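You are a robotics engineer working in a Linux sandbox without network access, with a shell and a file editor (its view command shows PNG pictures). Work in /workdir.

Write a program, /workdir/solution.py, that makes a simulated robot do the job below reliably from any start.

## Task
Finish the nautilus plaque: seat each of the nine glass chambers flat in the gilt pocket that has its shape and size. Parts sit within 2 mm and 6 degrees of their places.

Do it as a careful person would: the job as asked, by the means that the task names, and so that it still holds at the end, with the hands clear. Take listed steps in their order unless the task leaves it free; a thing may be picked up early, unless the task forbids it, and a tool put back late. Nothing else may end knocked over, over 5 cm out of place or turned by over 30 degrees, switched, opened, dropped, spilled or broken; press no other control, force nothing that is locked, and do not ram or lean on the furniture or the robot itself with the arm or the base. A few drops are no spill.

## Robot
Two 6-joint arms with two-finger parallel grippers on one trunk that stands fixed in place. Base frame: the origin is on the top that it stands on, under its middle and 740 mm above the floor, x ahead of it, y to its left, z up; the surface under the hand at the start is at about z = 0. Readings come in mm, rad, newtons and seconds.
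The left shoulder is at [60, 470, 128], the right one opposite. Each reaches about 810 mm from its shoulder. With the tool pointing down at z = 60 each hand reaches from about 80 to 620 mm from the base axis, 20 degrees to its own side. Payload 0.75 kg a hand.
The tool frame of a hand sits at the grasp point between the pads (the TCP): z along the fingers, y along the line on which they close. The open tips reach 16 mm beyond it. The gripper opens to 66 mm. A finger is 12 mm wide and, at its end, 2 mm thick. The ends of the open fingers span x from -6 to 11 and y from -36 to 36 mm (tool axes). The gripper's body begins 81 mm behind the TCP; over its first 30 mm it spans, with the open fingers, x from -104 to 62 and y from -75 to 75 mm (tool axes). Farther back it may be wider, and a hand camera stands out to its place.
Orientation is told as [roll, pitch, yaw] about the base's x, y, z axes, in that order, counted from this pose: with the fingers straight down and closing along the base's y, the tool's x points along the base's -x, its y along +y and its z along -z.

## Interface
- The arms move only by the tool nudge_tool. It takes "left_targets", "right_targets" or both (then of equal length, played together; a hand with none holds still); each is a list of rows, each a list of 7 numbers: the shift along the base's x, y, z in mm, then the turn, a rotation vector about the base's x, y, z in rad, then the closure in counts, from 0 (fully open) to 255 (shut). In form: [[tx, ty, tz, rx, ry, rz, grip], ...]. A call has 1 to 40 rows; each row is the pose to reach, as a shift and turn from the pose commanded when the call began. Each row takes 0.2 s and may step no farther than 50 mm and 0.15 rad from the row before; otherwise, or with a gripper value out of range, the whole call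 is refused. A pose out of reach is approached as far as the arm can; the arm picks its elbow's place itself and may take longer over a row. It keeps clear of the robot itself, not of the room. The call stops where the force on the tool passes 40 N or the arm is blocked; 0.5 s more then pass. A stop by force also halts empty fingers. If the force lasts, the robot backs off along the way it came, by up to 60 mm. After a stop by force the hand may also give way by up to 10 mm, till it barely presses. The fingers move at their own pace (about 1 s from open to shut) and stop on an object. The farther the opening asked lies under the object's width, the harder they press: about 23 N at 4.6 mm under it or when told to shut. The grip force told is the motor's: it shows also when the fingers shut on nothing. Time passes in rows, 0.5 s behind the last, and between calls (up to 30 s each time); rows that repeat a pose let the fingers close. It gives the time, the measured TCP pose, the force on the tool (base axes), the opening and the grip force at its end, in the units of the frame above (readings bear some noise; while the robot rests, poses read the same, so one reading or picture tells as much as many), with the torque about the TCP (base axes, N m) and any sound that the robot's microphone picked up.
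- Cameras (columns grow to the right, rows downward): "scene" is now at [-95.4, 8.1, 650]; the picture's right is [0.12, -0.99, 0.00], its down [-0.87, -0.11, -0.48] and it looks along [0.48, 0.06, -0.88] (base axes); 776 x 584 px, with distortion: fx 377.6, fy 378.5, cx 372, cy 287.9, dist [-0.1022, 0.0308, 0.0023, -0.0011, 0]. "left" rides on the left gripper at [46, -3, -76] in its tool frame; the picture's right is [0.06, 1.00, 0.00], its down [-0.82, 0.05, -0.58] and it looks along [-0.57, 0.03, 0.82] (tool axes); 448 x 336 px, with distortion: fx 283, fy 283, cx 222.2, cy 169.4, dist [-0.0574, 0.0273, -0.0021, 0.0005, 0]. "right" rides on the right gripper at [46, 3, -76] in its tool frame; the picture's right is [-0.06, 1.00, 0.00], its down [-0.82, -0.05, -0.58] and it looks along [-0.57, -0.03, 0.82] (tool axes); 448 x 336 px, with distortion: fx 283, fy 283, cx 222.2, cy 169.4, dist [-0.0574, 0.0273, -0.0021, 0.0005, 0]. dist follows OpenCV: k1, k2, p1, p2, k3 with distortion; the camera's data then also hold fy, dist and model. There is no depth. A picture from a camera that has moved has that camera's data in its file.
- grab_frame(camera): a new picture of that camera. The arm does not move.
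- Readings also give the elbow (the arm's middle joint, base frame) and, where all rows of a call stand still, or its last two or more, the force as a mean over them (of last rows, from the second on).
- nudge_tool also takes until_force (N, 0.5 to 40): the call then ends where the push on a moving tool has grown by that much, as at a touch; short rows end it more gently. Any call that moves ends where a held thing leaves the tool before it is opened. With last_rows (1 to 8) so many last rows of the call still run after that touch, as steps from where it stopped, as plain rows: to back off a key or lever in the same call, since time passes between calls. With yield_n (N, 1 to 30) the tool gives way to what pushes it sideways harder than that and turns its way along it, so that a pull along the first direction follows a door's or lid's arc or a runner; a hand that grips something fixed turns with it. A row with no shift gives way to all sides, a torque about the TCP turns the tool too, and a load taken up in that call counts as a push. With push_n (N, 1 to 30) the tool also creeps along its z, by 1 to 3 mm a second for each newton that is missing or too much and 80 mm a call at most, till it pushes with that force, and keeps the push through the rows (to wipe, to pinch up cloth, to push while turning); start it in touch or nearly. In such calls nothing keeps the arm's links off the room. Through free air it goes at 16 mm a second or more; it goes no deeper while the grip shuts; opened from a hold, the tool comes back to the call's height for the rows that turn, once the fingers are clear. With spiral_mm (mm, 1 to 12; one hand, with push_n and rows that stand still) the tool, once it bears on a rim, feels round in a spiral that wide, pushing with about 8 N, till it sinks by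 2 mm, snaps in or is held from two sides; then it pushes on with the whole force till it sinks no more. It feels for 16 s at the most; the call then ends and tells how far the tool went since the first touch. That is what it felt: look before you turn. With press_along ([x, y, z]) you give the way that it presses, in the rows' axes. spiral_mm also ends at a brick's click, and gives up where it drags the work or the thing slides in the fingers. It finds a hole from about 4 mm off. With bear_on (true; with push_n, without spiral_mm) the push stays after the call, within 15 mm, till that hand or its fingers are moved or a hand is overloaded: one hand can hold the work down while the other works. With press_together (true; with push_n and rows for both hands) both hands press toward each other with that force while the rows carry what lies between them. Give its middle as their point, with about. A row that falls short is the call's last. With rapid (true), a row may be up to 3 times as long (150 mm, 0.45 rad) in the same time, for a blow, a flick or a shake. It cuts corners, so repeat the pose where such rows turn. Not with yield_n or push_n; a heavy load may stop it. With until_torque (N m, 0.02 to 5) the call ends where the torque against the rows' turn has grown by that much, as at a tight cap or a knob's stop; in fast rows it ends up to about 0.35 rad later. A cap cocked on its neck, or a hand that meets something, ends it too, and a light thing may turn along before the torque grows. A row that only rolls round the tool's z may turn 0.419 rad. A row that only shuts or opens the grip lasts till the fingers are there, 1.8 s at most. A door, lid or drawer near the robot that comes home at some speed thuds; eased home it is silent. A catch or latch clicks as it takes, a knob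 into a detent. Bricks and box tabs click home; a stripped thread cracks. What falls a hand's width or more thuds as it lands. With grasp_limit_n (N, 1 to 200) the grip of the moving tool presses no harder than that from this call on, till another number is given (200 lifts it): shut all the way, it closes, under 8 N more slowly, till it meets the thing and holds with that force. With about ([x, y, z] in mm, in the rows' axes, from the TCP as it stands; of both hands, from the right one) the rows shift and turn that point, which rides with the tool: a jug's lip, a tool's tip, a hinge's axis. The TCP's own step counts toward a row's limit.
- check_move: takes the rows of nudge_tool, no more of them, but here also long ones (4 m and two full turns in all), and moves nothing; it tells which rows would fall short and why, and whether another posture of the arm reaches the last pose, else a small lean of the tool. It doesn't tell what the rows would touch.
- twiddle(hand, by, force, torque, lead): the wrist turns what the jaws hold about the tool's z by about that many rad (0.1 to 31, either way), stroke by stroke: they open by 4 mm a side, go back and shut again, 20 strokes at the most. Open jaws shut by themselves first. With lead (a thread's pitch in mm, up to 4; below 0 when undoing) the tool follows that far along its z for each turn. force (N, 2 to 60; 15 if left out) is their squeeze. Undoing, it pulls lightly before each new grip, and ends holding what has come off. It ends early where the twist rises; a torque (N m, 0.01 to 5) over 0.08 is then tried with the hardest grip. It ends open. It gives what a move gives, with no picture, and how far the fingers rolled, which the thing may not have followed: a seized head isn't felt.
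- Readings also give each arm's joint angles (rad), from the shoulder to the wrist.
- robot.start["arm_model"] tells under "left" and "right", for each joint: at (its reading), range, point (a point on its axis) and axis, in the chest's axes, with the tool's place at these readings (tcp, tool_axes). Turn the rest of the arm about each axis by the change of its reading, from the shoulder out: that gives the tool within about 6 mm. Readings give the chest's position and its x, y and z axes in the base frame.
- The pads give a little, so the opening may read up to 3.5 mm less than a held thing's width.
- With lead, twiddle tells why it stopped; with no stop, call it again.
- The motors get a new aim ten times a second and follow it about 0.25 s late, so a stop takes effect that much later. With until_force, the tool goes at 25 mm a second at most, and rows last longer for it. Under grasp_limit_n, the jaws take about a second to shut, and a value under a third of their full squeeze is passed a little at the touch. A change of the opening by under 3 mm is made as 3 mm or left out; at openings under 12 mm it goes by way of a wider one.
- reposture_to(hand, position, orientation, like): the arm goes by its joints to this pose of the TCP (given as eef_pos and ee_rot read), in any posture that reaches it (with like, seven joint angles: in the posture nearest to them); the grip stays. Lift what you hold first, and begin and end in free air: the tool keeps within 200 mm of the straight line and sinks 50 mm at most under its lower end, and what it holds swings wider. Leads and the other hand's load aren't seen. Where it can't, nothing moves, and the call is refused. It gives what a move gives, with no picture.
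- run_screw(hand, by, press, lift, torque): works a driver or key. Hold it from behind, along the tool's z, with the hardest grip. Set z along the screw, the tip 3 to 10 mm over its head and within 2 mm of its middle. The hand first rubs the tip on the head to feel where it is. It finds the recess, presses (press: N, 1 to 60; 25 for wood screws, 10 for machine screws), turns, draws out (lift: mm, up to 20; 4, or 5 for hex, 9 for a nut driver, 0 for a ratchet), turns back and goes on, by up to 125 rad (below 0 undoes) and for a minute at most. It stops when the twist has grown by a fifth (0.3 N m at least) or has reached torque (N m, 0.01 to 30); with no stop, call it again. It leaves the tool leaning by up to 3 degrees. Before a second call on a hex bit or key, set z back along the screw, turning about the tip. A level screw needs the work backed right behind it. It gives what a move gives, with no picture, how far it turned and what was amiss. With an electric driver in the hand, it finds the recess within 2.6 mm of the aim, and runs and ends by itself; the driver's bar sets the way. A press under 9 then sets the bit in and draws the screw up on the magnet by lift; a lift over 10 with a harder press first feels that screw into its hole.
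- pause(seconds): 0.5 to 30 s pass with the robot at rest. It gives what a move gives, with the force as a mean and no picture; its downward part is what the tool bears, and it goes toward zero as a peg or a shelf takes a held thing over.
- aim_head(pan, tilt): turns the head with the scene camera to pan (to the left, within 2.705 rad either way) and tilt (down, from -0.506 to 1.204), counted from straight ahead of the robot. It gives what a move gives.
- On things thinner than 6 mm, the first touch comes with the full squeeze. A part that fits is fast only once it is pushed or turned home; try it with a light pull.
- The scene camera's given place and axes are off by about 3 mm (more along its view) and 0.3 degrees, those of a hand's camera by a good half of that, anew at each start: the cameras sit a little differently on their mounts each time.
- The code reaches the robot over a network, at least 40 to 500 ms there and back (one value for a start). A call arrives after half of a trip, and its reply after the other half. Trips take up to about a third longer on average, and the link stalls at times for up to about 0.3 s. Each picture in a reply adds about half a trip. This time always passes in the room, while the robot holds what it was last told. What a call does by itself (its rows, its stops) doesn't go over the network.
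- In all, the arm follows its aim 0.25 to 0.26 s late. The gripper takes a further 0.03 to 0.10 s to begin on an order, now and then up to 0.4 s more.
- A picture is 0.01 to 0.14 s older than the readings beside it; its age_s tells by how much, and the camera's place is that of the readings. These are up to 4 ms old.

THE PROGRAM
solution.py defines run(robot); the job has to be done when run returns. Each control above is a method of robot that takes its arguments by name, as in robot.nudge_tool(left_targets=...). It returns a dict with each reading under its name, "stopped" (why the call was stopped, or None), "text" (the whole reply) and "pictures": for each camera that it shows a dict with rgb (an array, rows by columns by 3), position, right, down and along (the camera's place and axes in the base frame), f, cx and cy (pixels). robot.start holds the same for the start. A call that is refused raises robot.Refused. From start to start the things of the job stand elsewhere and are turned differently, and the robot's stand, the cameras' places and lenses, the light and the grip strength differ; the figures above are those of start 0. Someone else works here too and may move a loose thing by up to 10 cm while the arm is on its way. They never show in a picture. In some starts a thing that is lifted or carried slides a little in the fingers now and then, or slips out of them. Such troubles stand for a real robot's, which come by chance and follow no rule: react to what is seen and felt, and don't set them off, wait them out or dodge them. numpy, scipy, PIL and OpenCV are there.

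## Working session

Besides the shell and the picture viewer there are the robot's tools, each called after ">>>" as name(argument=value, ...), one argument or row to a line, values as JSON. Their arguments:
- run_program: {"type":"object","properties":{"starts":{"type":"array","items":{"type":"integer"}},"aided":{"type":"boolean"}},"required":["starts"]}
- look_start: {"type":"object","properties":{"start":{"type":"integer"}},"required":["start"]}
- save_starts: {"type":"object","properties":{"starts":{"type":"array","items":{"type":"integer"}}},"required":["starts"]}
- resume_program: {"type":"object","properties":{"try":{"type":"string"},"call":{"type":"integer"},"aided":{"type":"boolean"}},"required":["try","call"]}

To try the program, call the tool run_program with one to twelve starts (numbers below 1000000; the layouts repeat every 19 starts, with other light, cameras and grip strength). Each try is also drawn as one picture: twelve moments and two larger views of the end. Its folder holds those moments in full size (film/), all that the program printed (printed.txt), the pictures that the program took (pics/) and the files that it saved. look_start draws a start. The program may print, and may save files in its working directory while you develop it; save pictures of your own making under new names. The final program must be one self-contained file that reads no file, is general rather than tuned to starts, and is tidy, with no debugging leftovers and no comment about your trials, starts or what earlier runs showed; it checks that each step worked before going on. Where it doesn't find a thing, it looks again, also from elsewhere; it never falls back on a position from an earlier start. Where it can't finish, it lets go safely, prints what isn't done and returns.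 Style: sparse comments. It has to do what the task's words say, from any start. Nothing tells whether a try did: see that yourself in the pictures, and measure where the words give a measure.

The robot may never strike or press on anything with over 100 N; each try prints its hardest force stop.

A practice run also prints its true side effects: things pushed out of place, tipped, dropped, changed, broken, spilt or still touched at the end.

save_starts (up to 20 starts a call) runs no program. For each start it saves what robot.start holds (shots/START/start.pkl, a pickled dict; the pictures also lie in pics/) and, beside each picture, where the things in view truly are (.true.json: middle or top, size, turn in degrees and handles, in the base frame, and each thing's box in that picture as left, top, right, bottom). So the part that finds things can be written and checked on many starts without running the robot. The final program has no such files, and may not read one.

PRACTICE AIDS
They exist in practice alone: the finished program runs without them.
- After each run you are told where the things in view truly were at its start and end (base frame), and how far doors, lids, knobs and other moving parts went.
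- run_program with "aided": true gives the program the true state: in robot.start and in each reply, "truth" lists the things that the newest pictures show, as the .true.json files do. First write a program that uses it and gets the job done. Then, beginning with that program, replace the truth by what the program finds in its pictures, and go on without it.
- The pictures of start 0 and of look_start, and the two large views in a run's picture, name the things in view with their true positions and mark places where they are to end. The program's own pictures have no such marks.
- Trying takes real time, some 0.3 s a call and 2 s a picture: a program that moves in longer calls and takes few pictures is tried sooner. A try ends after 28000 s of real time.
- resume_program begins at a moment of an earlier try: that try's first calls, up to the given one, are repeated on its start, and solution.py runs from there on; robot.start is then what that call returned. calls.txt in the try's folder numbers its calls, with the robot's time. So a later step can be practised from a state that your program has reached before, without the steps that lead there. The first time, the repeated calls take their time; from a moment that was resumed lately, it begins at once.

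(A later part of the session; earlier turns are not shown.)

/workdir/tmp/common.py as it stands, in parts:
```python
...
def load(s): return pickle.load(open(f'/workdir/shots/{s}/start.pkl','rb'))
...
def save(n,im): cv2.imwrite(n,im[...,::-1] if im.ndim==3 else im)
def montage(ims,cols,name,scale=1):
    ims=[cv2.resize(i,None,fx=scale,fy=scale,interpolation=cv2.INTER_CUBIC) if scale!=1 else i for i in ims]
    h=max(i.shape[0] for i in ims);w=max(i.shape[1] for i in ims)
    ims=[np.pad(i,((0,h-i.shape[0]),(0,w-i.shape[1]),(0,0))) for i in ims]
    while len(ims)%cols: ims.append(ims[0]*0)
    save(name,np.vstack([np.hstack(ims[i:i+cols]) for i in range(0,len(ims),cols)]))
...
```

```bash
cd /workdir && ls -la . tmp runs | head -100 && cat tmp/common.py tmp/kin.py tmp/mot.py
```

```text
.:
total 36
drwxr-xr-x  7 agent agent 4096 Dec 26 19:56 .
drwxr-xr-x 22 root  root  4096 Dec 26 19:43 ..
drwxr-xr-x  2 agent agent 4096 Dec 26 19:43 pics
drwxr-xr-x 22 agent agent 4096 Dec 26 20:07 runs
drwxr-xr-x 21 agent agent 4096 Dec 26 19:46 shots
-rw-r--r--  1 agent agent 5681 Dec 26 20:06 solution.py
drwxr-xr-x  3 agent agent 4096 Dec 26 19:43 start0
drwxr-xr-x  2 agent agent 4096 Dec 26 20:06 tmp

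runs:
total 88
drwxr-xr-x 22 agent agent 4096 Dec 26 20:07 .
drwxr-xr-x  7 agent agent 4096 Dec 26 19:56 ..
drwxr-xr-x  3 agent agent 4096 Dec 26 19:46 002_start1
drwxr-xr-x  4 agent agent 4096 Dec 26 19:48 003_start0
drwxr-xr-x  4 agent agent 4096 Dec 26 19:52 004_start0
drwxr-xr-x  4 agent agent 4096 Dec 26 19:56 005_start0
drwxr-xr-x  4 agent agent 4096 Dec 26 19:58 006_start0
drwxr-xr-x  4 agent agent 4096 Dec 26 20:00 007_start0
drwxr-xr-x  4 agent agent 4096 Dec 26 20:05 008_start20
drwxr-xr-x  4 agent agent 4096 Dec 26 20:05 008_start22
drwxr-xr-x  4 agent agent 4096 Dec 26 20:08 009_start19
drwxr-xr-x  4 agent agent 4096 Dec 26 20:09 009_start20
drwxr-xr-x  4 agent agent 4096 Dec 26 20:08 009_start21
drwxr-xr-x  4 agent agent 4096 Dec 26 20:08 009_start23
drwxr-xr-x  4 agent agent 4096 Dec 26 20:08 009_start24
drwxr-xr-x  4 agent agent 4096 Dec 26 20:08 009_start25
drwxr-xr-x  4 agent agent 4096 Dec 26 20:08 009_start29
drwxr-xr-x  4 agent agent 4096 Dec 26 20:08 009_start31
drwxr-xr-x  4 agent agent 4096 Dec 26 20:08 009_start32
drwxr-xr-x  4 agent agent 4096 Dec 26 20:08 009_start34
drwxr-xr-x  4 agent agent 4096 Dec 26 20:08 009_start35
drwxr-xr-x  4 agent agent 4096 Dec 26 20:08 009_start37

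tmp:
total 14372
drwxr-xr-x 2 agent agent    4096 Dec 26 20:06 .
drwxr-xr-x 7 agent agent    4096 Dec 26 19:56 ..
-rw-r--r-- 1 agent agent     370 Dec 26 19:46 a.py
-rw-r--r-- 1 agent agent     701 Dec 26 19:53 b.py
-rw-r--r-- 1 agent agent 9497655 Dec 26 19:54 ba.pkl
-rw-r--r-- 1 agent agent    7695 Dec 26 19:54 ba.py
-rw-r--r-- 1 agent agent     840 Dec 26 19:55 c.py
-rw-r--r-- 1 agent agent    1358 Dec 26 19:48 common.py
-rw-r--r-- 1 agent agent     454 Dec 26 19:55 d.py
-rw-r--r-- 1 agent agent     419 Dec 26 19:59 e.py
-rw-r--r-- 1 agent agent    1694 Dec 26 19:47 explib.py
-rw-r--r-- 1 agent agent    1093 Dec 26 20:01 f.py
-rw-r--r-- 1 agent agent     851 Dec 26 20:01 g.py
-rw-r--r-- 1 agent agent    1092 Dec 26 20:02 h.py
-rw-r--r-- 1 agent agent     859 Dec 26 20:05 i.py
-rw-r--r-- 1 agent agent    1354 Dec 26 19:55 kin.py
-rw-r--r-- 1 agent agent 2515480 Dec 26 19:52 m1.png
-rw-r--r-- 1 agent agent 1994205 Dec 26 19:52 m2.png
-rw-r--r-- 1 agent agent  634128 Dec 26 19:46 m3.png
-rw-r--r-- 1 agent agent    2777 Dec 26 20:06 mot.py
import pickle, json, numpy as np, cv2
def load(s): return pickle.load(open(f'/workdir/shots/{s}/start.pkl','rb'))
def proj(p,P):
    P=np.asarray(P,float)-np.asarray(p['position'])
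    x=P@np.asarray(p['right']);y=P@np.asarray(p['down']);z=P@np.asarray(p['along'])
    x=x/z;y=y/z
    k1,k2,p1,p2,k3=p['dist']
    r2=x*x+y*y
    s=1+k1*r2+k2*r2*r2+k3*r2**3
    xd=x*s+2*p1*x*y+p2*(r2+2*x*x); yd=y*s+p1*(r2+2*y*y)+2*p2*x*y
    return np.stack([xd*p['f']+p['cx'],yd*p['fy']+p['cy']],-1)
def ortho(p,x0,x1,y0,y1,z,res):
    xs=np.arange(x1,x0,-res); ys=np.arange(y1,y0,-res)
    X,Y=np.meshgrid(xs,ys,indexing='ij')
    uv=proj(p,np.stack([X,Y,np.full_like(X,z)],-1)).astype(np.float32)
    return cv2.remap(p['rgb'],uv[...,0],uv[...,1],cv2.INTER_CUBIC)
def save(n,im): cv2.imwrite(n,im[...,::-1] if im.ndim==3 else im)
def montage(ims,cols,name,scale=1):
    ims=[cv2.resize(i,None,fx=scale,fy=scale,interpolation=cv2.INTER_CUBIC) if scale!=1 else i for i in ims]
    h=max(i.shape[0] for i in ims);w=max(i.shape[1] for i in ims)
    ims=[np.pad(i,((0,h-i.shape[0]),(0,w-i.shape[1]),(0,0))) for i in ims]
    while len(ims)%cols: ims.append(ims[0]*0)
    save(name,np.vstack([np.hstack(ims[i:i+cols]) for i in range(0,len(ims),cols)]))
def snaps(run):
    L=pickle.load(open(f'/workdir/runs/{run}/log.pkl','rb'))
    return [l for l in L if l['kind']=='snap']
import numpy as np
from scipy.spatial.transform import Rotation as Rot
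R0=np.diag([-1.,1,-1])
J6=[0,1,3,4,5,6]
class Kin:
    def __init__(s,start,side):
        m=start['arm_model'][side];base=np.array(start['chest position'],float)
        s.q0=np.array(m['at'])[J6];s.lim=np.array(m['range'])[J6]
        s.pt=np.array(m['point'])[J6]+base;s.ax=np.array(m['axis'])[J6];s.ax/=np.linalg.norm(s.ax,axis=1)[:,None]
        s.p0=np.array(m['tcp'])+base;s.R0=Rot.from_matrix(np.array(m['tool_axes']).T).as_matrix()
    def fk(s,q,jac=False):
        R=np.eye(3);t=np.zeros(3);A=[];P=[]
        Q=Rot.from_rotvec(s.ax*(q-s.q0)[:,None]).as_matrix()
        for i in range(6):
            A.append(R@s.ax[i]);P.append(R@s.pt[i]+t)
            t=t+R@(s.pt[i]-Q[i]@s.pt[i]);R=R@Q[i]
        p=R@s.p0+t;R=R@s.R0
        if jac:
            A=np.array(A);return p,R,np.vstack([np.cross(A,p-np.array(P)).T,A.T])
        return p,R
    def ik(s,p,R,q):
        q=np.array(q,float)
        for _ in range(40):
            a,B,J=s.fk(q,True);e=np.r_[p-a,Rot.from_matrix(R@B.T).as_rotvec()]
            d=np.linalg.solve(J,e);q+=d*min(1,.4/(abs(d).max()+1e-12))
            if abs(d).max()<1e-7:break
        return q
def rd(r,side): return np.array(r[side+'_eef_pos'],float),Rot.from_euler('xyz',r[side+'_ee_rot']).as_matrix()@R0,np.array(r[side+'_joint angles'])[J6]
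import numpy as np, pickle
from scipy.spatial.transform import Rotation as Rot
from kin import *
PLAY=np.array([3,15,6,2,3,2.5])*1e-3
LOG=[]
def rz(a,pitch=0,roll=0): return (Rot.from_euler('z',a,degrees=True)*Rot.from_euler('y',pitch,degrees=True)*Rot.from_euler('x',roll,degrees=True)).as_matrix()@R0
class Arm:
    def __init__(s,robot,side):
        s.r=robot;s.side=side;s.K=Kin(robot.start,side);s.lag=np.zeros(6);s.grip=0;s.take(robot.start)
    def take(s,r):
        s.last=r;p,R,q=rd(r,s.side);a,_,J=s.K.fk(q,True);J=J[:3]
        s.q=q+J.T@np.linalg.solve(J@J.T+np.eye(3)*1e2,p-a);s.p,s.R=s.K.fk(s.q)
    def ik(s,p,R):
        q=s.K.ik(p,R,s.q);q[5]=(q[5]+np.pi)%(2*np.pi)-np.pi;return q
    def send(s,qs,**kw):
        q0=s.q.copy();c0=s.q+s.lag;p0,Ra=s.K.fk(c0);rows=[]
        for q in qs:
            p,R=s.K.fk(q);rows.append([*map(float,p-p0),*map(float,Rot.from_matrix(R@Ra.T).as_rotvec()),s.grip])
        r=s.r.nudge_tool(**{s.side+'_targets':rows},**kw);s.take(r)
        LOG.append(dict(kind='send',side=s.side,q0=q0,c0=c0,c1=qs[-1],q1=s.q.copy(),raw=rd(r,s.side)[2],n=len(qs),rows=rows,reply={k:v for k,v in r.items() if k not in('truth','text')}))
        s.lag=np.clip(qs[-1]-s.q,-1.3*PLAY,1.3*PLAY)
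    def go(s,p,R):
        q=s.ik(p,R)
        parts=int(abs(q-s.q).max()/2)+1;qa=s.q.copy()
        for k in range(1,parts+1):
            qb=qa+(q-qa)*k/parts;c0=s.q+s.lag;c1=qb+np.sign(qb-s.q)*PLAY*.7
            n=int(max(np.linalg.norm(s.K.fk(c1)[0]-s.K.fk(c0)[0])/35,abs(c1-c0)[1:].sum()/.16+abs(c1-c0)[0]/.3))+1
            while True:
                P=[s.K.fk(c0+(c1-c0)*i/n) for i in range(n+1)]
                if all(np.linalg.norm(a[0]-b[0])<45 and Rot.from_matrix(a[1]@b[1].T).magnitude()<.14 for a,b in zip(P,P[1:])): break
                n+=1
            s.send([c0+(c1-c0)*min(i,n)/n for i in range(1,n+2)])
    def fine(s,p,R,gain=.8,wrist=False):
        dq=s.ik(p,R)-s.q
        tol=np.array([.7,1,1,1.5,1.5,2])*1e-3
        if wrist:
            _,_,J=s.K.fk(s.q,True);e=np.r_[p-s.p,Rot.from_matrix(R@s.R.T).as_rotvec()]
            W=np.array([1,1,.1,10,10,60.]);A=(J*W[:,None])[:,3:];dq=np.r_[0,0,0,np.linalg.lstsq(A,e*W,rcond=None)[0]]
        move=abs(dq)>tol
        lag=np.where(move,np.sign(dq)*np.maximum(PLAY*gain,s.lag*np.sign(dq)),s.lag*.6)
        c0=s.q+s.lag;c1=s.q+dq*move+lag
        s.send([(c0+c1)/2,c1,c1])
    def err(s,p,R): return np.r_[s.p-p,np.degrees(Rot.from_matrix(s.R@R.T).as_rotvec())]
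    def snap(s,cam=None,**tag):
        r=s.r.grab_frame(camera=cam or s.side);c=cam or s.side
        LOG.append(dict(kind='snap',side=s.side,cam=c,tag=tag,pic=r['pictures'][c],truth=r.get('truth'),q=s.q.copy(),width=s.last[s.side+'_width']))
def dump(robot): pickle.dump((robot.start,LOG),open('log.pkl','wb'))
```

```bash
cd /workdir && cat tmp/ba.py && cat tmp/f.py && cat solution.py
```

```text
from common import *
from scipy.spatial.transform import Rotation as Rot
from scipy.optimize import least_squares
from scipy import ndimage as ndi
import scipy.sparse as sp
I0=np.array([(513,366),(520,317),(493,262),(428,237),(362,253),(318,310),(316,388),(362,456),(452,487),(541,456)],float)
O0=np.array([(598,377),(600,267),(527,172),(405,125),(275,178),(190,302),(205,466),(320,595),(502,638),(690,556)],float)
f=lambda a:np.stack([370-.3*a[:,1]-3.5-248-2,130-.3*a[:,0]-4+5],1)
I0=f(I0);O0=f(O0);C0=f(np.array([[436,340.]]))[0]
class Cam:
    def __init__(s,p):
        s.p=p;R=np.array([p['right'],p['down'],p['along']],float).T
        u,_,v=np.linalg.svd(R);s.R=u@v;s.t=np.array(p['position'],float)
    def moved(s,d,piv=None):
        c=Cam.__new__(Cam);c.p=s.p;Q=Rot.from_rotvec(d[3:]).as_matrix();piv=s.t if piv is None else piv
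        c.R=Q@s.R;c.t=Q@(s.t-piv)+piv+d[:3];return c
    def proj(s,P):
        q=(P-s.t)@s.R;p=s.p
        z=np.maximum(q[...,2],1);x=np.clip(q[...,0]/z,-1.5,1.5);y=np.clip(q[...,1]/z,-1.5,1.5)
        k1,k2,p1,p2,k3=p['dist'];r2=x*x+y*y;k=1+k1*r2+k2*r2*r2
        return np.stack([(x*k+2*p1*x*y+p2*(r2+2*x*x))*p['f']+p['cx'],(y*k+p1*(r2+2*y*y)+2*p2*x*y)*p['fy']+p['cy']],-1)
def samp(im,uv):
    sh=uv.shape[:-1];uv=uv.reshape(-1,2)
    if im.ndim==2: return ndi.map_coordinates(im,[uv[:,1],uv[:,0]],order=1,mode='nearest').reshape(sh)
    return np.stack([ndi.map_coordinates(im[...,c],[uv[:,1],uv[:,0]],order=1,mode='nearest') for c in range(im.shape[2])],-1).reshape(*sh,-1)
def cells(I,O,C,n=6):
    out=[]
    for k in range(9):
        a=O[k]-C;b=O[k+1]-C;t0=np.arctan2(a[1],a[0]);dt=(np.arctan2(b[1],b[0])-t0)%(2*np.pi)
        u=np.linspace(0,1,n+1);r=np.hypot(*a)**(1-u)*np.hypot(*b)**u
        out.append(np.vstack([I[k],C+r[:,None]*np.stack([np.cos(t0+u*dt),np.sin(t0+u*dt)],1),I[k+1]]))
    return out
def fingers(rgb):
    m=(rgb.max(2)<105)&(np.ptp(rgb,axis=2)<30)
    m=cv2.morphologyEx(m.astype(np.uint8),cv2.MORPH_OPEN,np.ones((7,7)))
    n,l=cv2.connectedComponents(m);keep=set(l[-1])|set(l[:,0])|set(l[:,-1]);keep.discard(0)
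    return cv2.dilate(np.isin(l,list(keep)).astype(np.uint8),np.ones((13,13)))
def gilt(rgb):
    a=rgb.astype(np.float32);return (a[...,0]+a[...,1])/2-1.1*a[...,2]
def coarse(cam,I,O,C):
    rgb=cam.p['rgb'].astype(np.float32);g=(rgb[...,0]-rgb[...,2])/(rgb.sum(2)+40);bad=fingers(cam.p['rgb'])
    xs=np.arange(-130,130,1.);X,Y=np.meshgrid(xs,xs,indexing='ij')
    uv=cam.proj(np.stack([X,Y,X*0+24],-1));ok=(uv[...,0]>0)&(uv[...,0]<447)&(uv[...,1]>0)&(uv[...,1]<335)&(samp(bad.astype(np.float32),uv)<.5)
    o=samp(g,uv);o=cv2.morphologyEx(o,cv2.MORPH_TOPHAT,np.ones((9,9)))*ok
    o=cv2.GaussianBlur(o,(0,0),1)
    best=(-1,)
    for a in np.radians(np.arange(-8,9,2)):
      for sc in (.9,.94,.97,1,1.03,1.06,1.1):
        T=np.zeros((200,200),np.float32);Q=sc*np.array([[np.cos(a),-np.sin(a)],[np.sin(a),np.cos(a)]])
        for c in cells(I,O,C): cv2.polylines(T,[np.round(((c@Q.T)[:,::-1]+100)*16).astype(np.int32)],True,1,1,cv2.LINE_8,4)
        r=cv2.matchTemplate(o,T,cv2.TM_CCORR)/sc**.5;i=np.unravel_index(r.argmax(),r.shape)
        if r[i]>best[0]: best=(r[i],a,sc,np.array(i)-30.)
    _,a,sc,d=best
    c=cam.moved(np.zeros(6));Q=Rot.from_rotvec([0,0,-a]).as_matrix()
    c.t=Q@(c.t-[d[0],d[1],24])/sc+[0,0,24];c.R=Q@c.R
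    return c
def spec():
    S=[]
    for k in range(9):
        for e in range(9):
            fr=np.linspace(.2,.8,7) if e in(0,7) else np.linspace(.25,.75,4) if e==8 else [.5] if e in (1,6) else [.25,.75]
            for u in fr:
                S.append((k,e,u,1))
                if 1<=e<=6 or e==8 or (k,e) in((0,0),(8,7)): S.append((k,e,u,-1))
    return np.array(S)
SP=spec()
def unpack(g): return g[:20].reshape(10,2),g[20:40].reshape(10,2),g[40:42],g[42:]
def model(g):
    I,O,C,(t,tr,e,zf,zs,tt,zb,bx,by)=unpack(g)
    c=np.array(cells(I,O,C));k=SP[:,0].astype(int);i=SP[:,1].astype(int)
    A=c[k,i];B=c[k,(i+1)%9];P=A+(B-A)*SP[:,2:3];T=(B-A)/np.linalg.norm(B-A,axis=1)[:,None];N=np.stack([-T[:,1],T[:,0]],1)
    ins=SP[:,3]>0;rad=(i==0)|(i==7);tw=np.where(rad,tr,t)
    off=np.stack([np.where(ins,tw,-e),np.where(ins,tw,-e),np.where(ins,tt+tw-t,-e)],1)
    z=np.stack([np.where(ins,zf,zb),np.where(ins,zs,26),26+0*tw],1)
    pts=np.concatenate([P[:,None]+off[...,None]*N[:,None],z[...,None]],-1)
    N=N*SP[:,3:4]
    u=np.linspace(-.9,.9,14);BP=[];BN=[]
    for sx in(1,-1):
        BP+=[(sx*90+bx,105*v+by) for v in u]+[(90*v+bx,sx*105+by) for v in u];BN+=[(sx,0)]*14+[(0,sx)]*14
    BP=np.array(BP);BN=np.array(BN,float)
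    bp=np.concatenate([BP[:,None]-np.array([1,.3,0])[None,:,None]*BN[:,None],np.tile((zb-np.array([0,.3,1]))[None,:,None],(len(BP),1,1))],-1)
    return np.vstack([pts,bp]),np.pad(np.vstack([N,BN]),((0,0),(0,1))),np.r_[np.zeros(len(N)),np.ones(len(BN))]>0
def edges(cam,M):
    pts,N,box=M;uv=cam.proj(pts);T=np.cross(N,[0,0,1.])
    t=cam.proj(pts[:,0]+T)-uv[:,0];n=np.stack([-t[:,1],t[:,0]],1);n/=np.linalg.norm(n,axis=1)[:,None]+1e-9
    n*=np.sign(((cam.proj(pts[:,0]+N)-uv[:,0])*n).sum(1))[:,None]
    j=(uv*n[:,None]).sum(2).argmax(1)
    return uv[np.arange(len(j)),j],n,j
def measure(cam,M,w):
    uv,n,j=edges(cam,M);rgb=cam.p['rgb'];s=np.arange(-w-1,w+1.01,.5)
    L=uv[:,None]+n[:,None]*s[None,:,None]
    pr=samp(cv2.GaussianBlur(gilt(rgb),(0,0),.6),L);d=pr[:,:-2]-pr[:,2:];d[M[2]]*=-1
    ok=(L.min(1)>2).all(1)&(L.max(1)<[445,333]).all(1)&(samp(fingers(rgb).astype(np.float32),L).max(1)<.1)
    ok&=~M[2]|(((cam.t-M[0][:,0])*M[1]).sum(1)<-5)
    i=d[:,1:-1].argmax(1)+1;r=np.arange(len(i));a,b,c=d[r,i-1],d[r,i],d[r,i+1]
    ok&=(b>5)&(b>=a)&(b>=c)
    o=s[i+1]+.5*np.clip((a-c)/(2*(a-2*b+c)-1e-9),-.5,.5)
    return ok,uv+n*o[:,None],n,j
def res(cam,M,m):
    ok,q,n,j=m;P=M[0][np.arange(len(j)),j][ok];return ((cam.proj(P)-q[ok])*n[ok]).sum(1)
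def fitpose(cam,M,ws):
    for w in ws:
        m=measure(cam,M,w)
        r=least_squares(lambda d:res(cam.moved(d,np.array([0,0,24.])),M,m),np.zeros(6),loss='soft_l1',f_scale=.5,x_scale=[1,1,1,.01,.01,.01])
        cam=cam.moved(r.x,np.array([0,0,24.]))
    return cam,r.fun
if __name__=='__main__':
    V=[s for s in snaps('003_start0')[2:] if s['cam']=='left']+snaps('004_start0')[36:45]
    g=np.r_[I0.ravel(),O0.ravel(),C0,1.6,1.6,.5,20,24,.5,20,0,0]
    cams=[];raw=[]
    for s in V:
        c=Cam(s['reply']['pictures'][s['cam']]);c.t=c.t-[248,-5,0];r0=c
        c=coarse(c,I0,O0,C0);c,r=fitpose(c,model(g),(8,6,5,4,3,3))
        print(len(r),np.median(abs(r)).round(2),(c.t-r0.t).round(1),np.degrees(Rot.from_matrix(c.R@r0.R.T).as_rotvec()).round(1))
        if np.median(abs(r))<1.2: cams.append(c);raw.append(r0)
    for it,w in enumerate((4,3,3,2,2,2)):
        M=model(g);ms=[measure(c,M,w) for c in cams];ng=len(g);g0=g.copy()
        def F(x):
            M=model(x[:ng])
            return np.concatenate([res(c.moved(x[ng+6*i:ng+6*i+6],np.array([0,0,24.])),M,m) for i,(c,m) in enumerate(zip(cams,ms))]+[(x[:ng]-g0)*.3,x[ng-2:ng]*100])
        r=least_squares(F,np.r_[g,np.zeros(6*len(cams))],loss='cauchy',f_scale=.4,x_scale=np.r_[np.ones(ng),np.tile([1,1,1,.01,.01,.01],len(cams))],max_nfev=12)
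        g=r.x[:ng];cams=[c.moved(r.x[ng+6*i:ng+6*i+6],np.array([0,0,24.])) for i,c in enumerate(cams)]
        print(it,len(r.fun),np.median(abs(r.fun)).round(3),g[40:].round(2))
    I,O,C,_=unpack(g)
    for A in (I,O): print(A.round(2).tolist());print(np.hypot(*(A-C).T).round(2),np.degrees(np.unwrap(np.arctan2(*(A-C).T[::-1]))).round(2))
    for c,r0 in zip(cams,raw): print(r0.t.round(),(c.t-r0.t).round(1),np.degrees(Rot.from_matrix(c.R@r0.R.T).as_rotvec()).round(1))
    pickle.dump((g,[(c.R,c.t) for c in cams],[c.p for c in cams]),open('ba.pkl','wb'))
from ba import *
from kin import *
np.set_printoptions(suppress=True,linewidth=200,precision=2)
g,cams,ps=pickle.load(open('ba.pkl','rb'))
V=[s for s in snaps('003_start0')[2:] if s['cam']=='left']+snaps('004_start0')[36:45]
K=Kin(load(0),'left');D=[]
for s,(R,t) in list(zip(V,cams))[:16]:
    p,Rt,q=rd(s['last'],'left');c=Cam(s['reply']['pictures']['left'])
    D.append((p,Rt,q,c,R,t+[248,-5,0]))
p,Rt,q,c,R,t=D[0];print('mount',Rt.T@(c.t-p),(Rt.T@c.R).round(4))
def pred(x,d):
    p,Rt,q,c,R,t=d
    a,A,J=K.fk(q,True);dq=x[:6].copy()
    dq[1]+=x[12]*(J[2,1]/400+1);dq[2]+=x[13]*(J[2,2]/300+1)
    b,B=K.fk(q+dq);Q=B@A.T
    return b+Q@(c.t-a)+B@x[6:9],Q@c.R@Rot.from_rotvec(x[9:12]).as_matrix()
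def F(x,pri=True):
    r=[]
    for d in D:
        t,R=pred(x,d);r.append(np.r_[(t-d[5]),np.degrees(Rot.from_matrix(R@d[4].T).as_rotvec())])
    r=np.array(r)
    return np.r_[(r/[.4,.4,.4,.15,.15,.15]).ravel(),x/np.r_[.02,.02,.02,.04,.05,.08,[2]*3,[.004]*3,.01,.01]] if pri else r
r=least_squares(F,np.zeros(14));print(np.degrees(r.x[:6]),r.x[6:9],np.degrees(r.x[9:]));print(F(r.x,False))
import numpy as np
from scipy.spatial.transform import Rotation as Rot
R0=np.diag([-1.,1,-1])
J6=[0,1,3,4,5,6]
class Kin:
    def __init__(s,start,side):
        m=start['arm_model'][side];base=np.array(start['chest position'],float)
        s.q0=np.array(m['at'])[J6];s.lim=np.array(m['range'])[J6]
        s.pt=np.array(m['point'])[J6]+base;s.ax=np.array(m['axis'])[J6];s.ax/=np.linalg.norm(s.ax,axis=1)[:,None]
        s.p0=np.array(m['tcp'])+base;s.R0=Rot.from_matrix(np.array(m['tool_axes']).T).as_matrix()
    def fk(s,q,jac=False):
        R=np.eye(3);t=np.zeros(3);A=[];P=[]
        Q=Rot.from_rotvec(s.ax*(q-s.q0)[:,None]).as_matrix()
        for i in range(6):
            A.append(R@s.ax[i]);P.append(R@s.pt[i]+t)
            t=t+R@(s.pt[i]-Q[i]@s.pt[i]);R=R@Q[i]
        p=R@s.p0+t;R=R@s.R0
        if jac:
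            A=np.array(A);return p,R,np.vstack([np.cross(A,p-np.array(P)).T,A.T])
        return p,R
    def ik(s,p,R,q):
        q=np.array(q,float)
        for _ in range(40):
            a,B,J=s.fk(q,True);e=np.r_[p-a,Rot.from_matrix(R@B.T).as_rotvec()]
            d=np.linalg.solve(J,e);q+=d*min(1,.4/(abs(d).max()+1e-12))
            if abs(d).max()<1e-7:break
        return q
def rd(r,side): return np.array(r[side+'_eef_pos'],float),Rot.from_euler('xyz',r[side+'_ee_rot']).as_matrix()@R0,np.array(r[side+'_joint angles'])[J6]
import numpy as np, pickle
from scipy.spatial.transform import Rotation as Rot
PLAY=np.array([3,15,6,2,3,2.5])*1e-3
LOG=[]
def rz(a,pitch=0,roll=0): return (Rot.from_euler('z',a,degrees=True)*Rot.from_euler('y',pitch,degrees=True)*Rot.from_euler('x',roll,degrees=True)).as_matrix()@R0
class Arm:
    def __init__(s,robot,side):
        s.r=robot;s.side=side;s.K=Kin(robot.start,side);s.lag=np.zeros(6);s.grip=0;s.take(robot.start)
    def take(s,r):
        s.last=r;p,R,q=rd(r,s.side);a,_,J=s.K.fk(q,True);J=J[:3]
        s.q=q+J.T@np.linalg.solve(J@J.T+np.eye(3)*1e2,p-a);s.p,s.R=s.K.fk(s.q)
    def ik(s,p,R):
        q=s.K.ik(p,R,s.q);q[5]=(q[5]+np.pi)%(2*np.pi)-np.pi;return q
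    def send(s,qs,**kw):
        q0=s.q.copy();c0=s.q+s.lag;p0,Ra=s.K.fk(c0);rows=[]
        for q in qs:
            p,R=s.K.fk(q);rows.append([*map(float,p-p0),*map(float,Rot.from_matrix(R@Ra.T).as_rotvec()),s.grip])
        r=s.r.nudge_tool(**{s.side+'_targets':rows},**kw);s.take(r)
        LOG.append(dict(kind='send',side=s.side,q0=q0,c0=c0,c1=qs[-1],q1=s.q.copy(),raw=rd(r,s.side)[2],n=len(qs),rows=rows,reply={k:v for k,v in r.items() if k not in('truth','text')}))
        s.lag=np.clip(qs[-1]-s.q,-1.3*PLAY,1.3*PLAY)
    def go(s,p,R):
        q=s.ik(p,R)
        parts=int(abs(q-s.q).max()/2)+1;qa=s.q.copy()
        for k in range(1,parts+1):
            qb=qa+(q-qa)*k/parts;c0=s.q+s.lag;c1=qb+np.sign(qb-s.q)*PLAY*.7
            n=int(max(np.linalg.norm(s.K.fk(c1)[0]-s.K.fk(c0)[0])/35,abs(c1-c0)[1:].sum()/.16+abs(c1-c0)[0]/.3))+1
            while True:
                P=[s.K.fk(c0+(c1-c0)*i/n) for i in range(n+1)]
                if all(np.linalg.norm(a[0]-b[0])<45 and Rot.from_matrix(a[1]@b[1].T).magnitude()<.14 for a,b in zip(P,P[1:])): break
                n+=1
            s.send([c0+(c1-c0)*min(i,n)/n for i in range(1,n+2)])
    def fine(s,p,R,gain=.8,wrist=False):
        dq=s.ik(p,R)-s.q
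        tol=np.array([.7,1,1,1.5,1.5,2])*1e-3
        if wrist:
            _,_,J=s.K.fk(s.q,True);e=np.r_[p-s.p,Rot.from_matrix(R@s.R.T).as_rotvec()]
            W=np.array([1,1,.1,10,10,60.]);A=(J*W[:,None])[:,3:];dq=np.r_[0,0,0,np.linalg.lstsq(A,e*W,rcond=None)[0]]
        move=abs(dq)>tol
        lag=np.where(move,np.sign(dq)*np.maximum(PLAY*gain,s.lag*np.sign(dq)),s.lag*.6)
        c0=s.q+s.lag;c1=s.q+dq*move+lag
        s.send([(c0+c1)/2,c1,c1])
    def err(s,p,R): return np.r_[s.p-p,np.degrees(Rot.from_matrix(s.R@R.T).as_rotvec())]
    def snap(s,cam=None,**tag):
        r=s.r.grab_frame(camera=cam or s.side);c=cam or s.side
        LOG.append(dict(kind='snap',side=s.side,cam=c,tag=tag,pic=r['pictures'][c],truth=r.get('truth'),q=s.q.copy(),width=s.last[s.side+'_width']))
def dump(robot): pickle.dump((robot.start,LOG),open('log.pkl','wb'))
SIZES=[(26,27),(29,37),(32,36),(41,33),(48,34),(38,43),(44,58),(50,52),(66,52)]
def run(robot):
    T=[t for t in robot.start['truth'] if t['name'].endswith('chamber')]
    arms={s:Arm(robot,s) for s in ('left','right')}
    for side,sg in (('left',1),('right',-1)):
        arms[side].go(np.array([330,sg*520,200.]),rz(0))
    arms['left'].snap('scene')
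    T=[t for t in LOG[-1]['truth'] if t['name'].endswith('chamber')]
    for side,sg in (('left',1),('right',-1)):
        A=arms[side];sh=np.array([60,470*sg])
        def ok(p,R):
            q=A.ik(p,R);c=A.K.fk(A.q+A.lag)
            if abs(q[5])>2.95 or q[2]<.6: return False
            return True
        for t in T:
            if t['centre'][1]*sg<0: continue
            k=SIZES.index(tuple(int(v) for v in t['size'][:2]));c=np.array(t['centre'][:2]);d=(c-sh)/np.linalg.norm(c-sh);h=np.degrees(np.arctan2(d[1],d[0]))
            A.go(np.r_[c-14*d,118],rz(h));A.snap(k=k,v=1)
            for hh in (t['yaw']+90-188+37*k,t['yaw']+90-8+37*k):
                rel=(hh-h+180)%360-180
                if abs(rel)<(165 if np.linalg.norm(c-sh)>260 else 100): break
            A.go(np.r_[c,105],rz(hh));A.go(np.r_[c,78],rz(hh));A.snap(k=k,v=2)
            A.go(np.r_[c,118],rz(hh))
        for p,h,pt in (((235,10*sg,135),-60,0),((235,20*sg,110),-150,0),((215,20*sg,110),20,0)):
            A.go(np.array(p,float),rz(h*sg,pt));A.snap(k=-1,v=0)
        A.go(np.array([280,sg*250,180.]),rz(-45*sg))
        A.go(np.array([330,sg*520,200.]),rz(0))
    LOG[:]=[l for l in LOG if l['kind']=='snap']
    dump(robot)
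```

```bash
cd /workdir/tmp && cat > v.py <<'E'
from common import *
import sys
s=sys.argv[1]
st,L=pickle.load(open(f'/workdir/runs/009_start{s}/log.pkl','rb'))
ims=[]
for l in L[1:]:
    if l['tag']['v']==0 and len(sys.argv)<3: continue
    im=l['pic']['rgb'].copy();cv2.putText(im,f"{l['side'][0]} k{l['tag']['k']} v{l['tag']['v']}",(5,20),0,.6,(255,0,0),2);ims.append(im)
montage(ims,4,'m1.png')
save('m2.png',cv2.resize(L[0]['pic']['rgb'],None,fx=1.6,fy=1.6,interpolation=cv2.INTER_CUBIC))
print(L[1]['truth'][:3])
E
python v.py 20
```

```text
[{'name': 'teal glass chamber', 'centre': [229.0, 117.0, 6.0], 'size': [26.0, 27.0, 16.0], 'yaw': -166.0, 'tilt': 90, 'foot_top_z': [-12.0, 25.0]}, {'name': 'teal glass chamber', 'centre': [199.0, -161.0, 16.0], 'size': [29.0, 37.0, 16.0], 'yaw': 115.0, 'tilt': 0, 'foot_top_z': [8.0, 24.0]}, {'name': 'teal glass chamber', 'centre': [213.0, 321.0, 16.0], 'size': [32.0, 36.0, 16.0], 'yaw': 17.0, 'tilt': 0, 'foot_top_z': [8.0, 24.0]}]
```

View /workdir/tmp/m1.png

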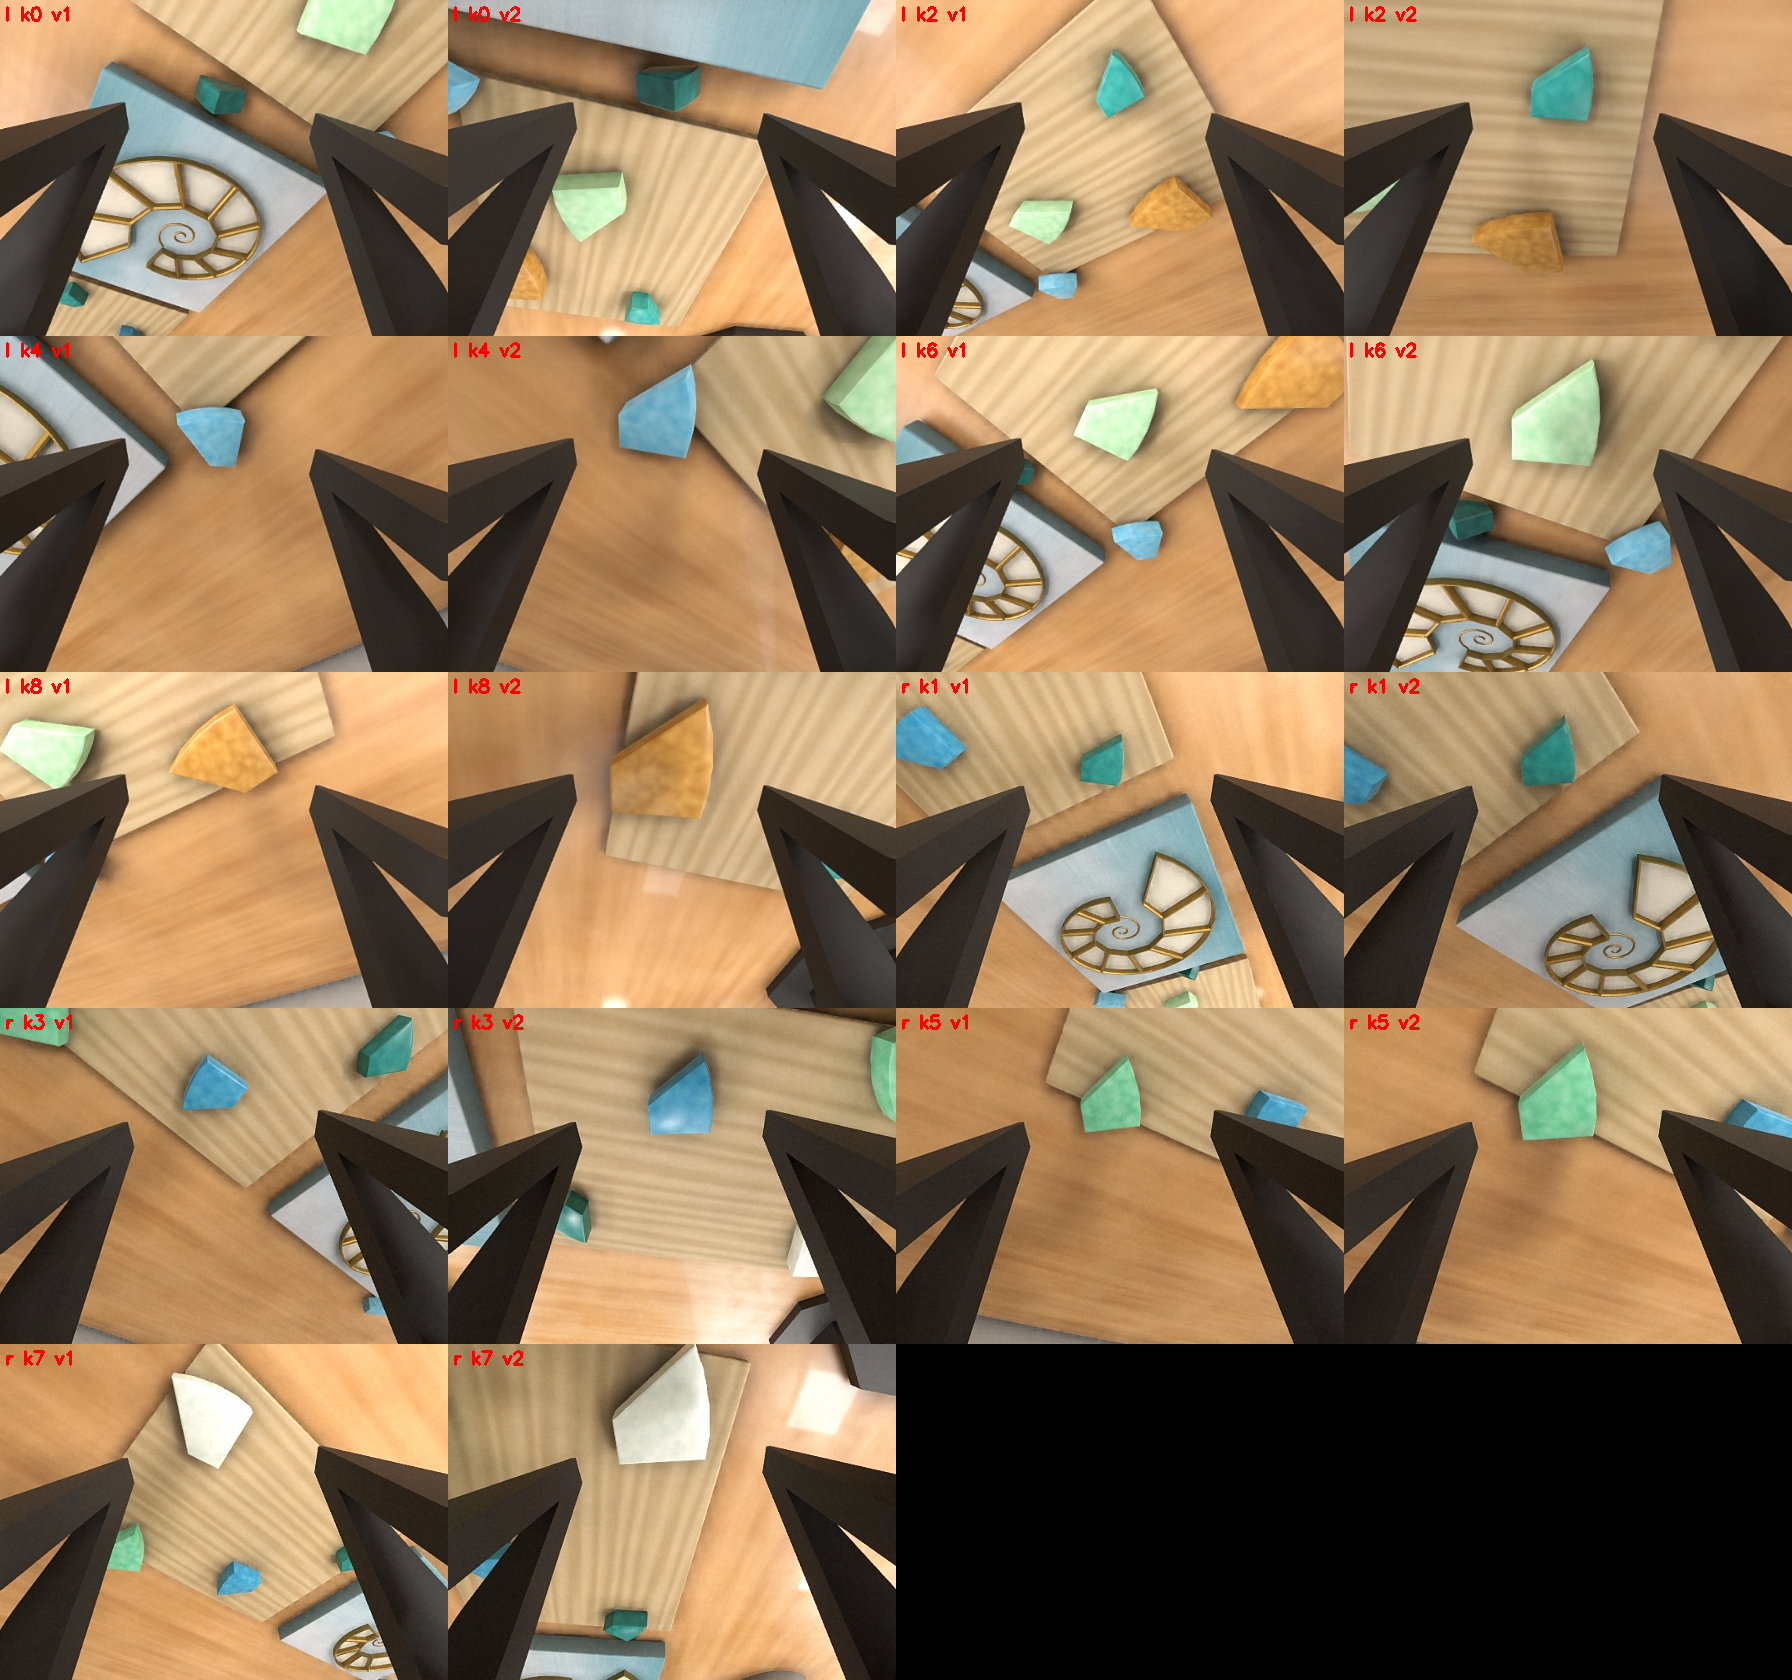

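View /workdir/tmp/m2.png

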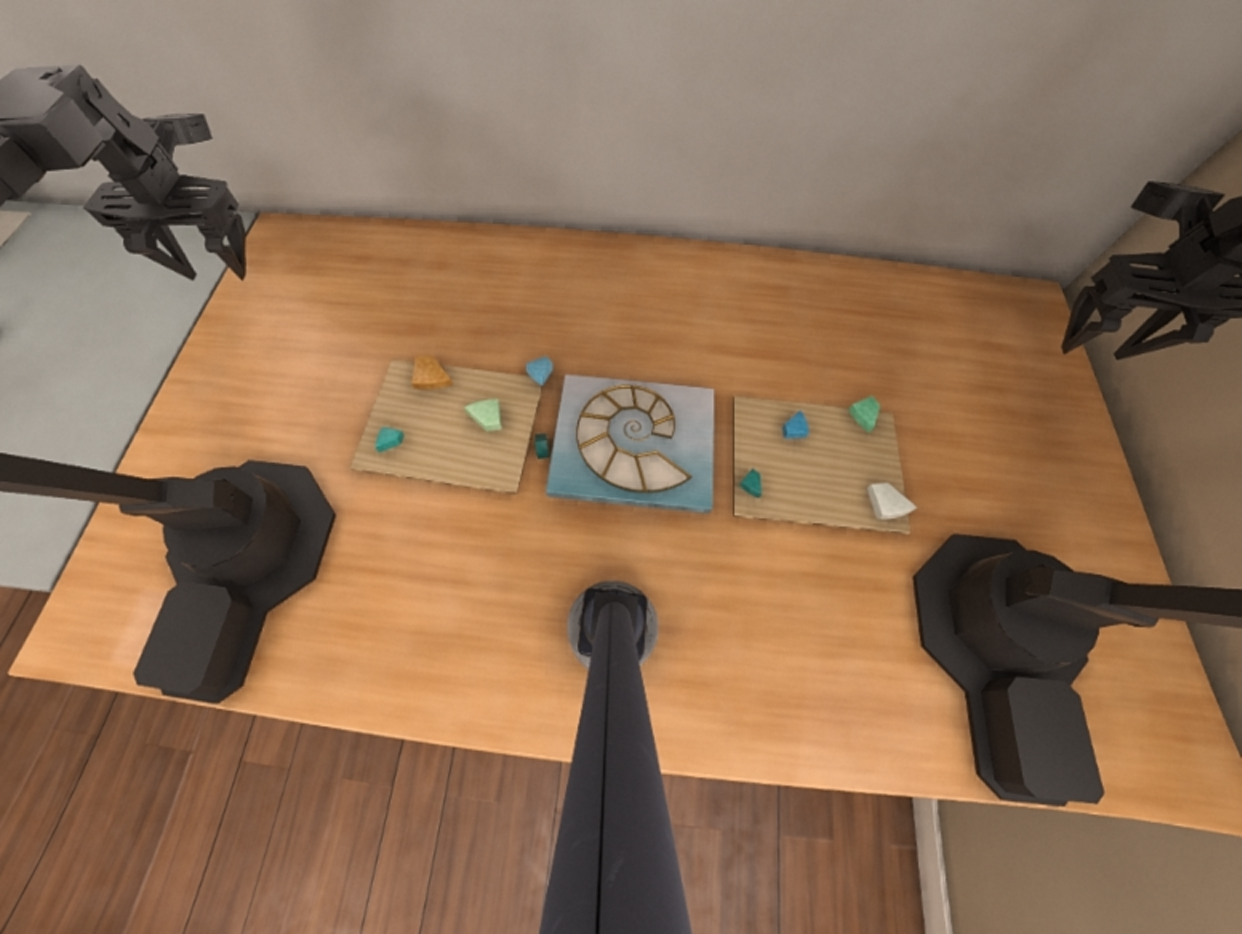

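```bash
cd /workdir/tmp && cat > v2.py <<'E'
from common import *
import sys
ims=[]
S=[19,20,21,23,24,25,29,31,32,34,35,37]
for k in (8,7):
  for s in S:
    st,L=pickle.load(open(f'/workdir/runs/009_start{s}/log.pkl','rb'))
    for l in L[1:]:
        if l['tag']['k']==k and l['tag']['v']==2:
            im=l['pic']['rgb'][:190,110:340].copy();cv2.putText(im,f"{s}",(5,20),0,.6,(255,0,0),2);ims.append(im)
montage(ims,6,'m1.png',1.3)
st,L=pickle.load(open(f'/workdir/runs/009_start20/log.pkl','rb'))
ims=[l['pic']['rgb'][10:150,150:290] for l in L[1:] if (l['tag']['k'],l['tag']['v']) in ((0,1),(0,2),(2,2),(6,2),(3,2),(5,2))]
montage(ims,3,'m2.png',4)
E
python v2.py
```

```text
(no output)
```

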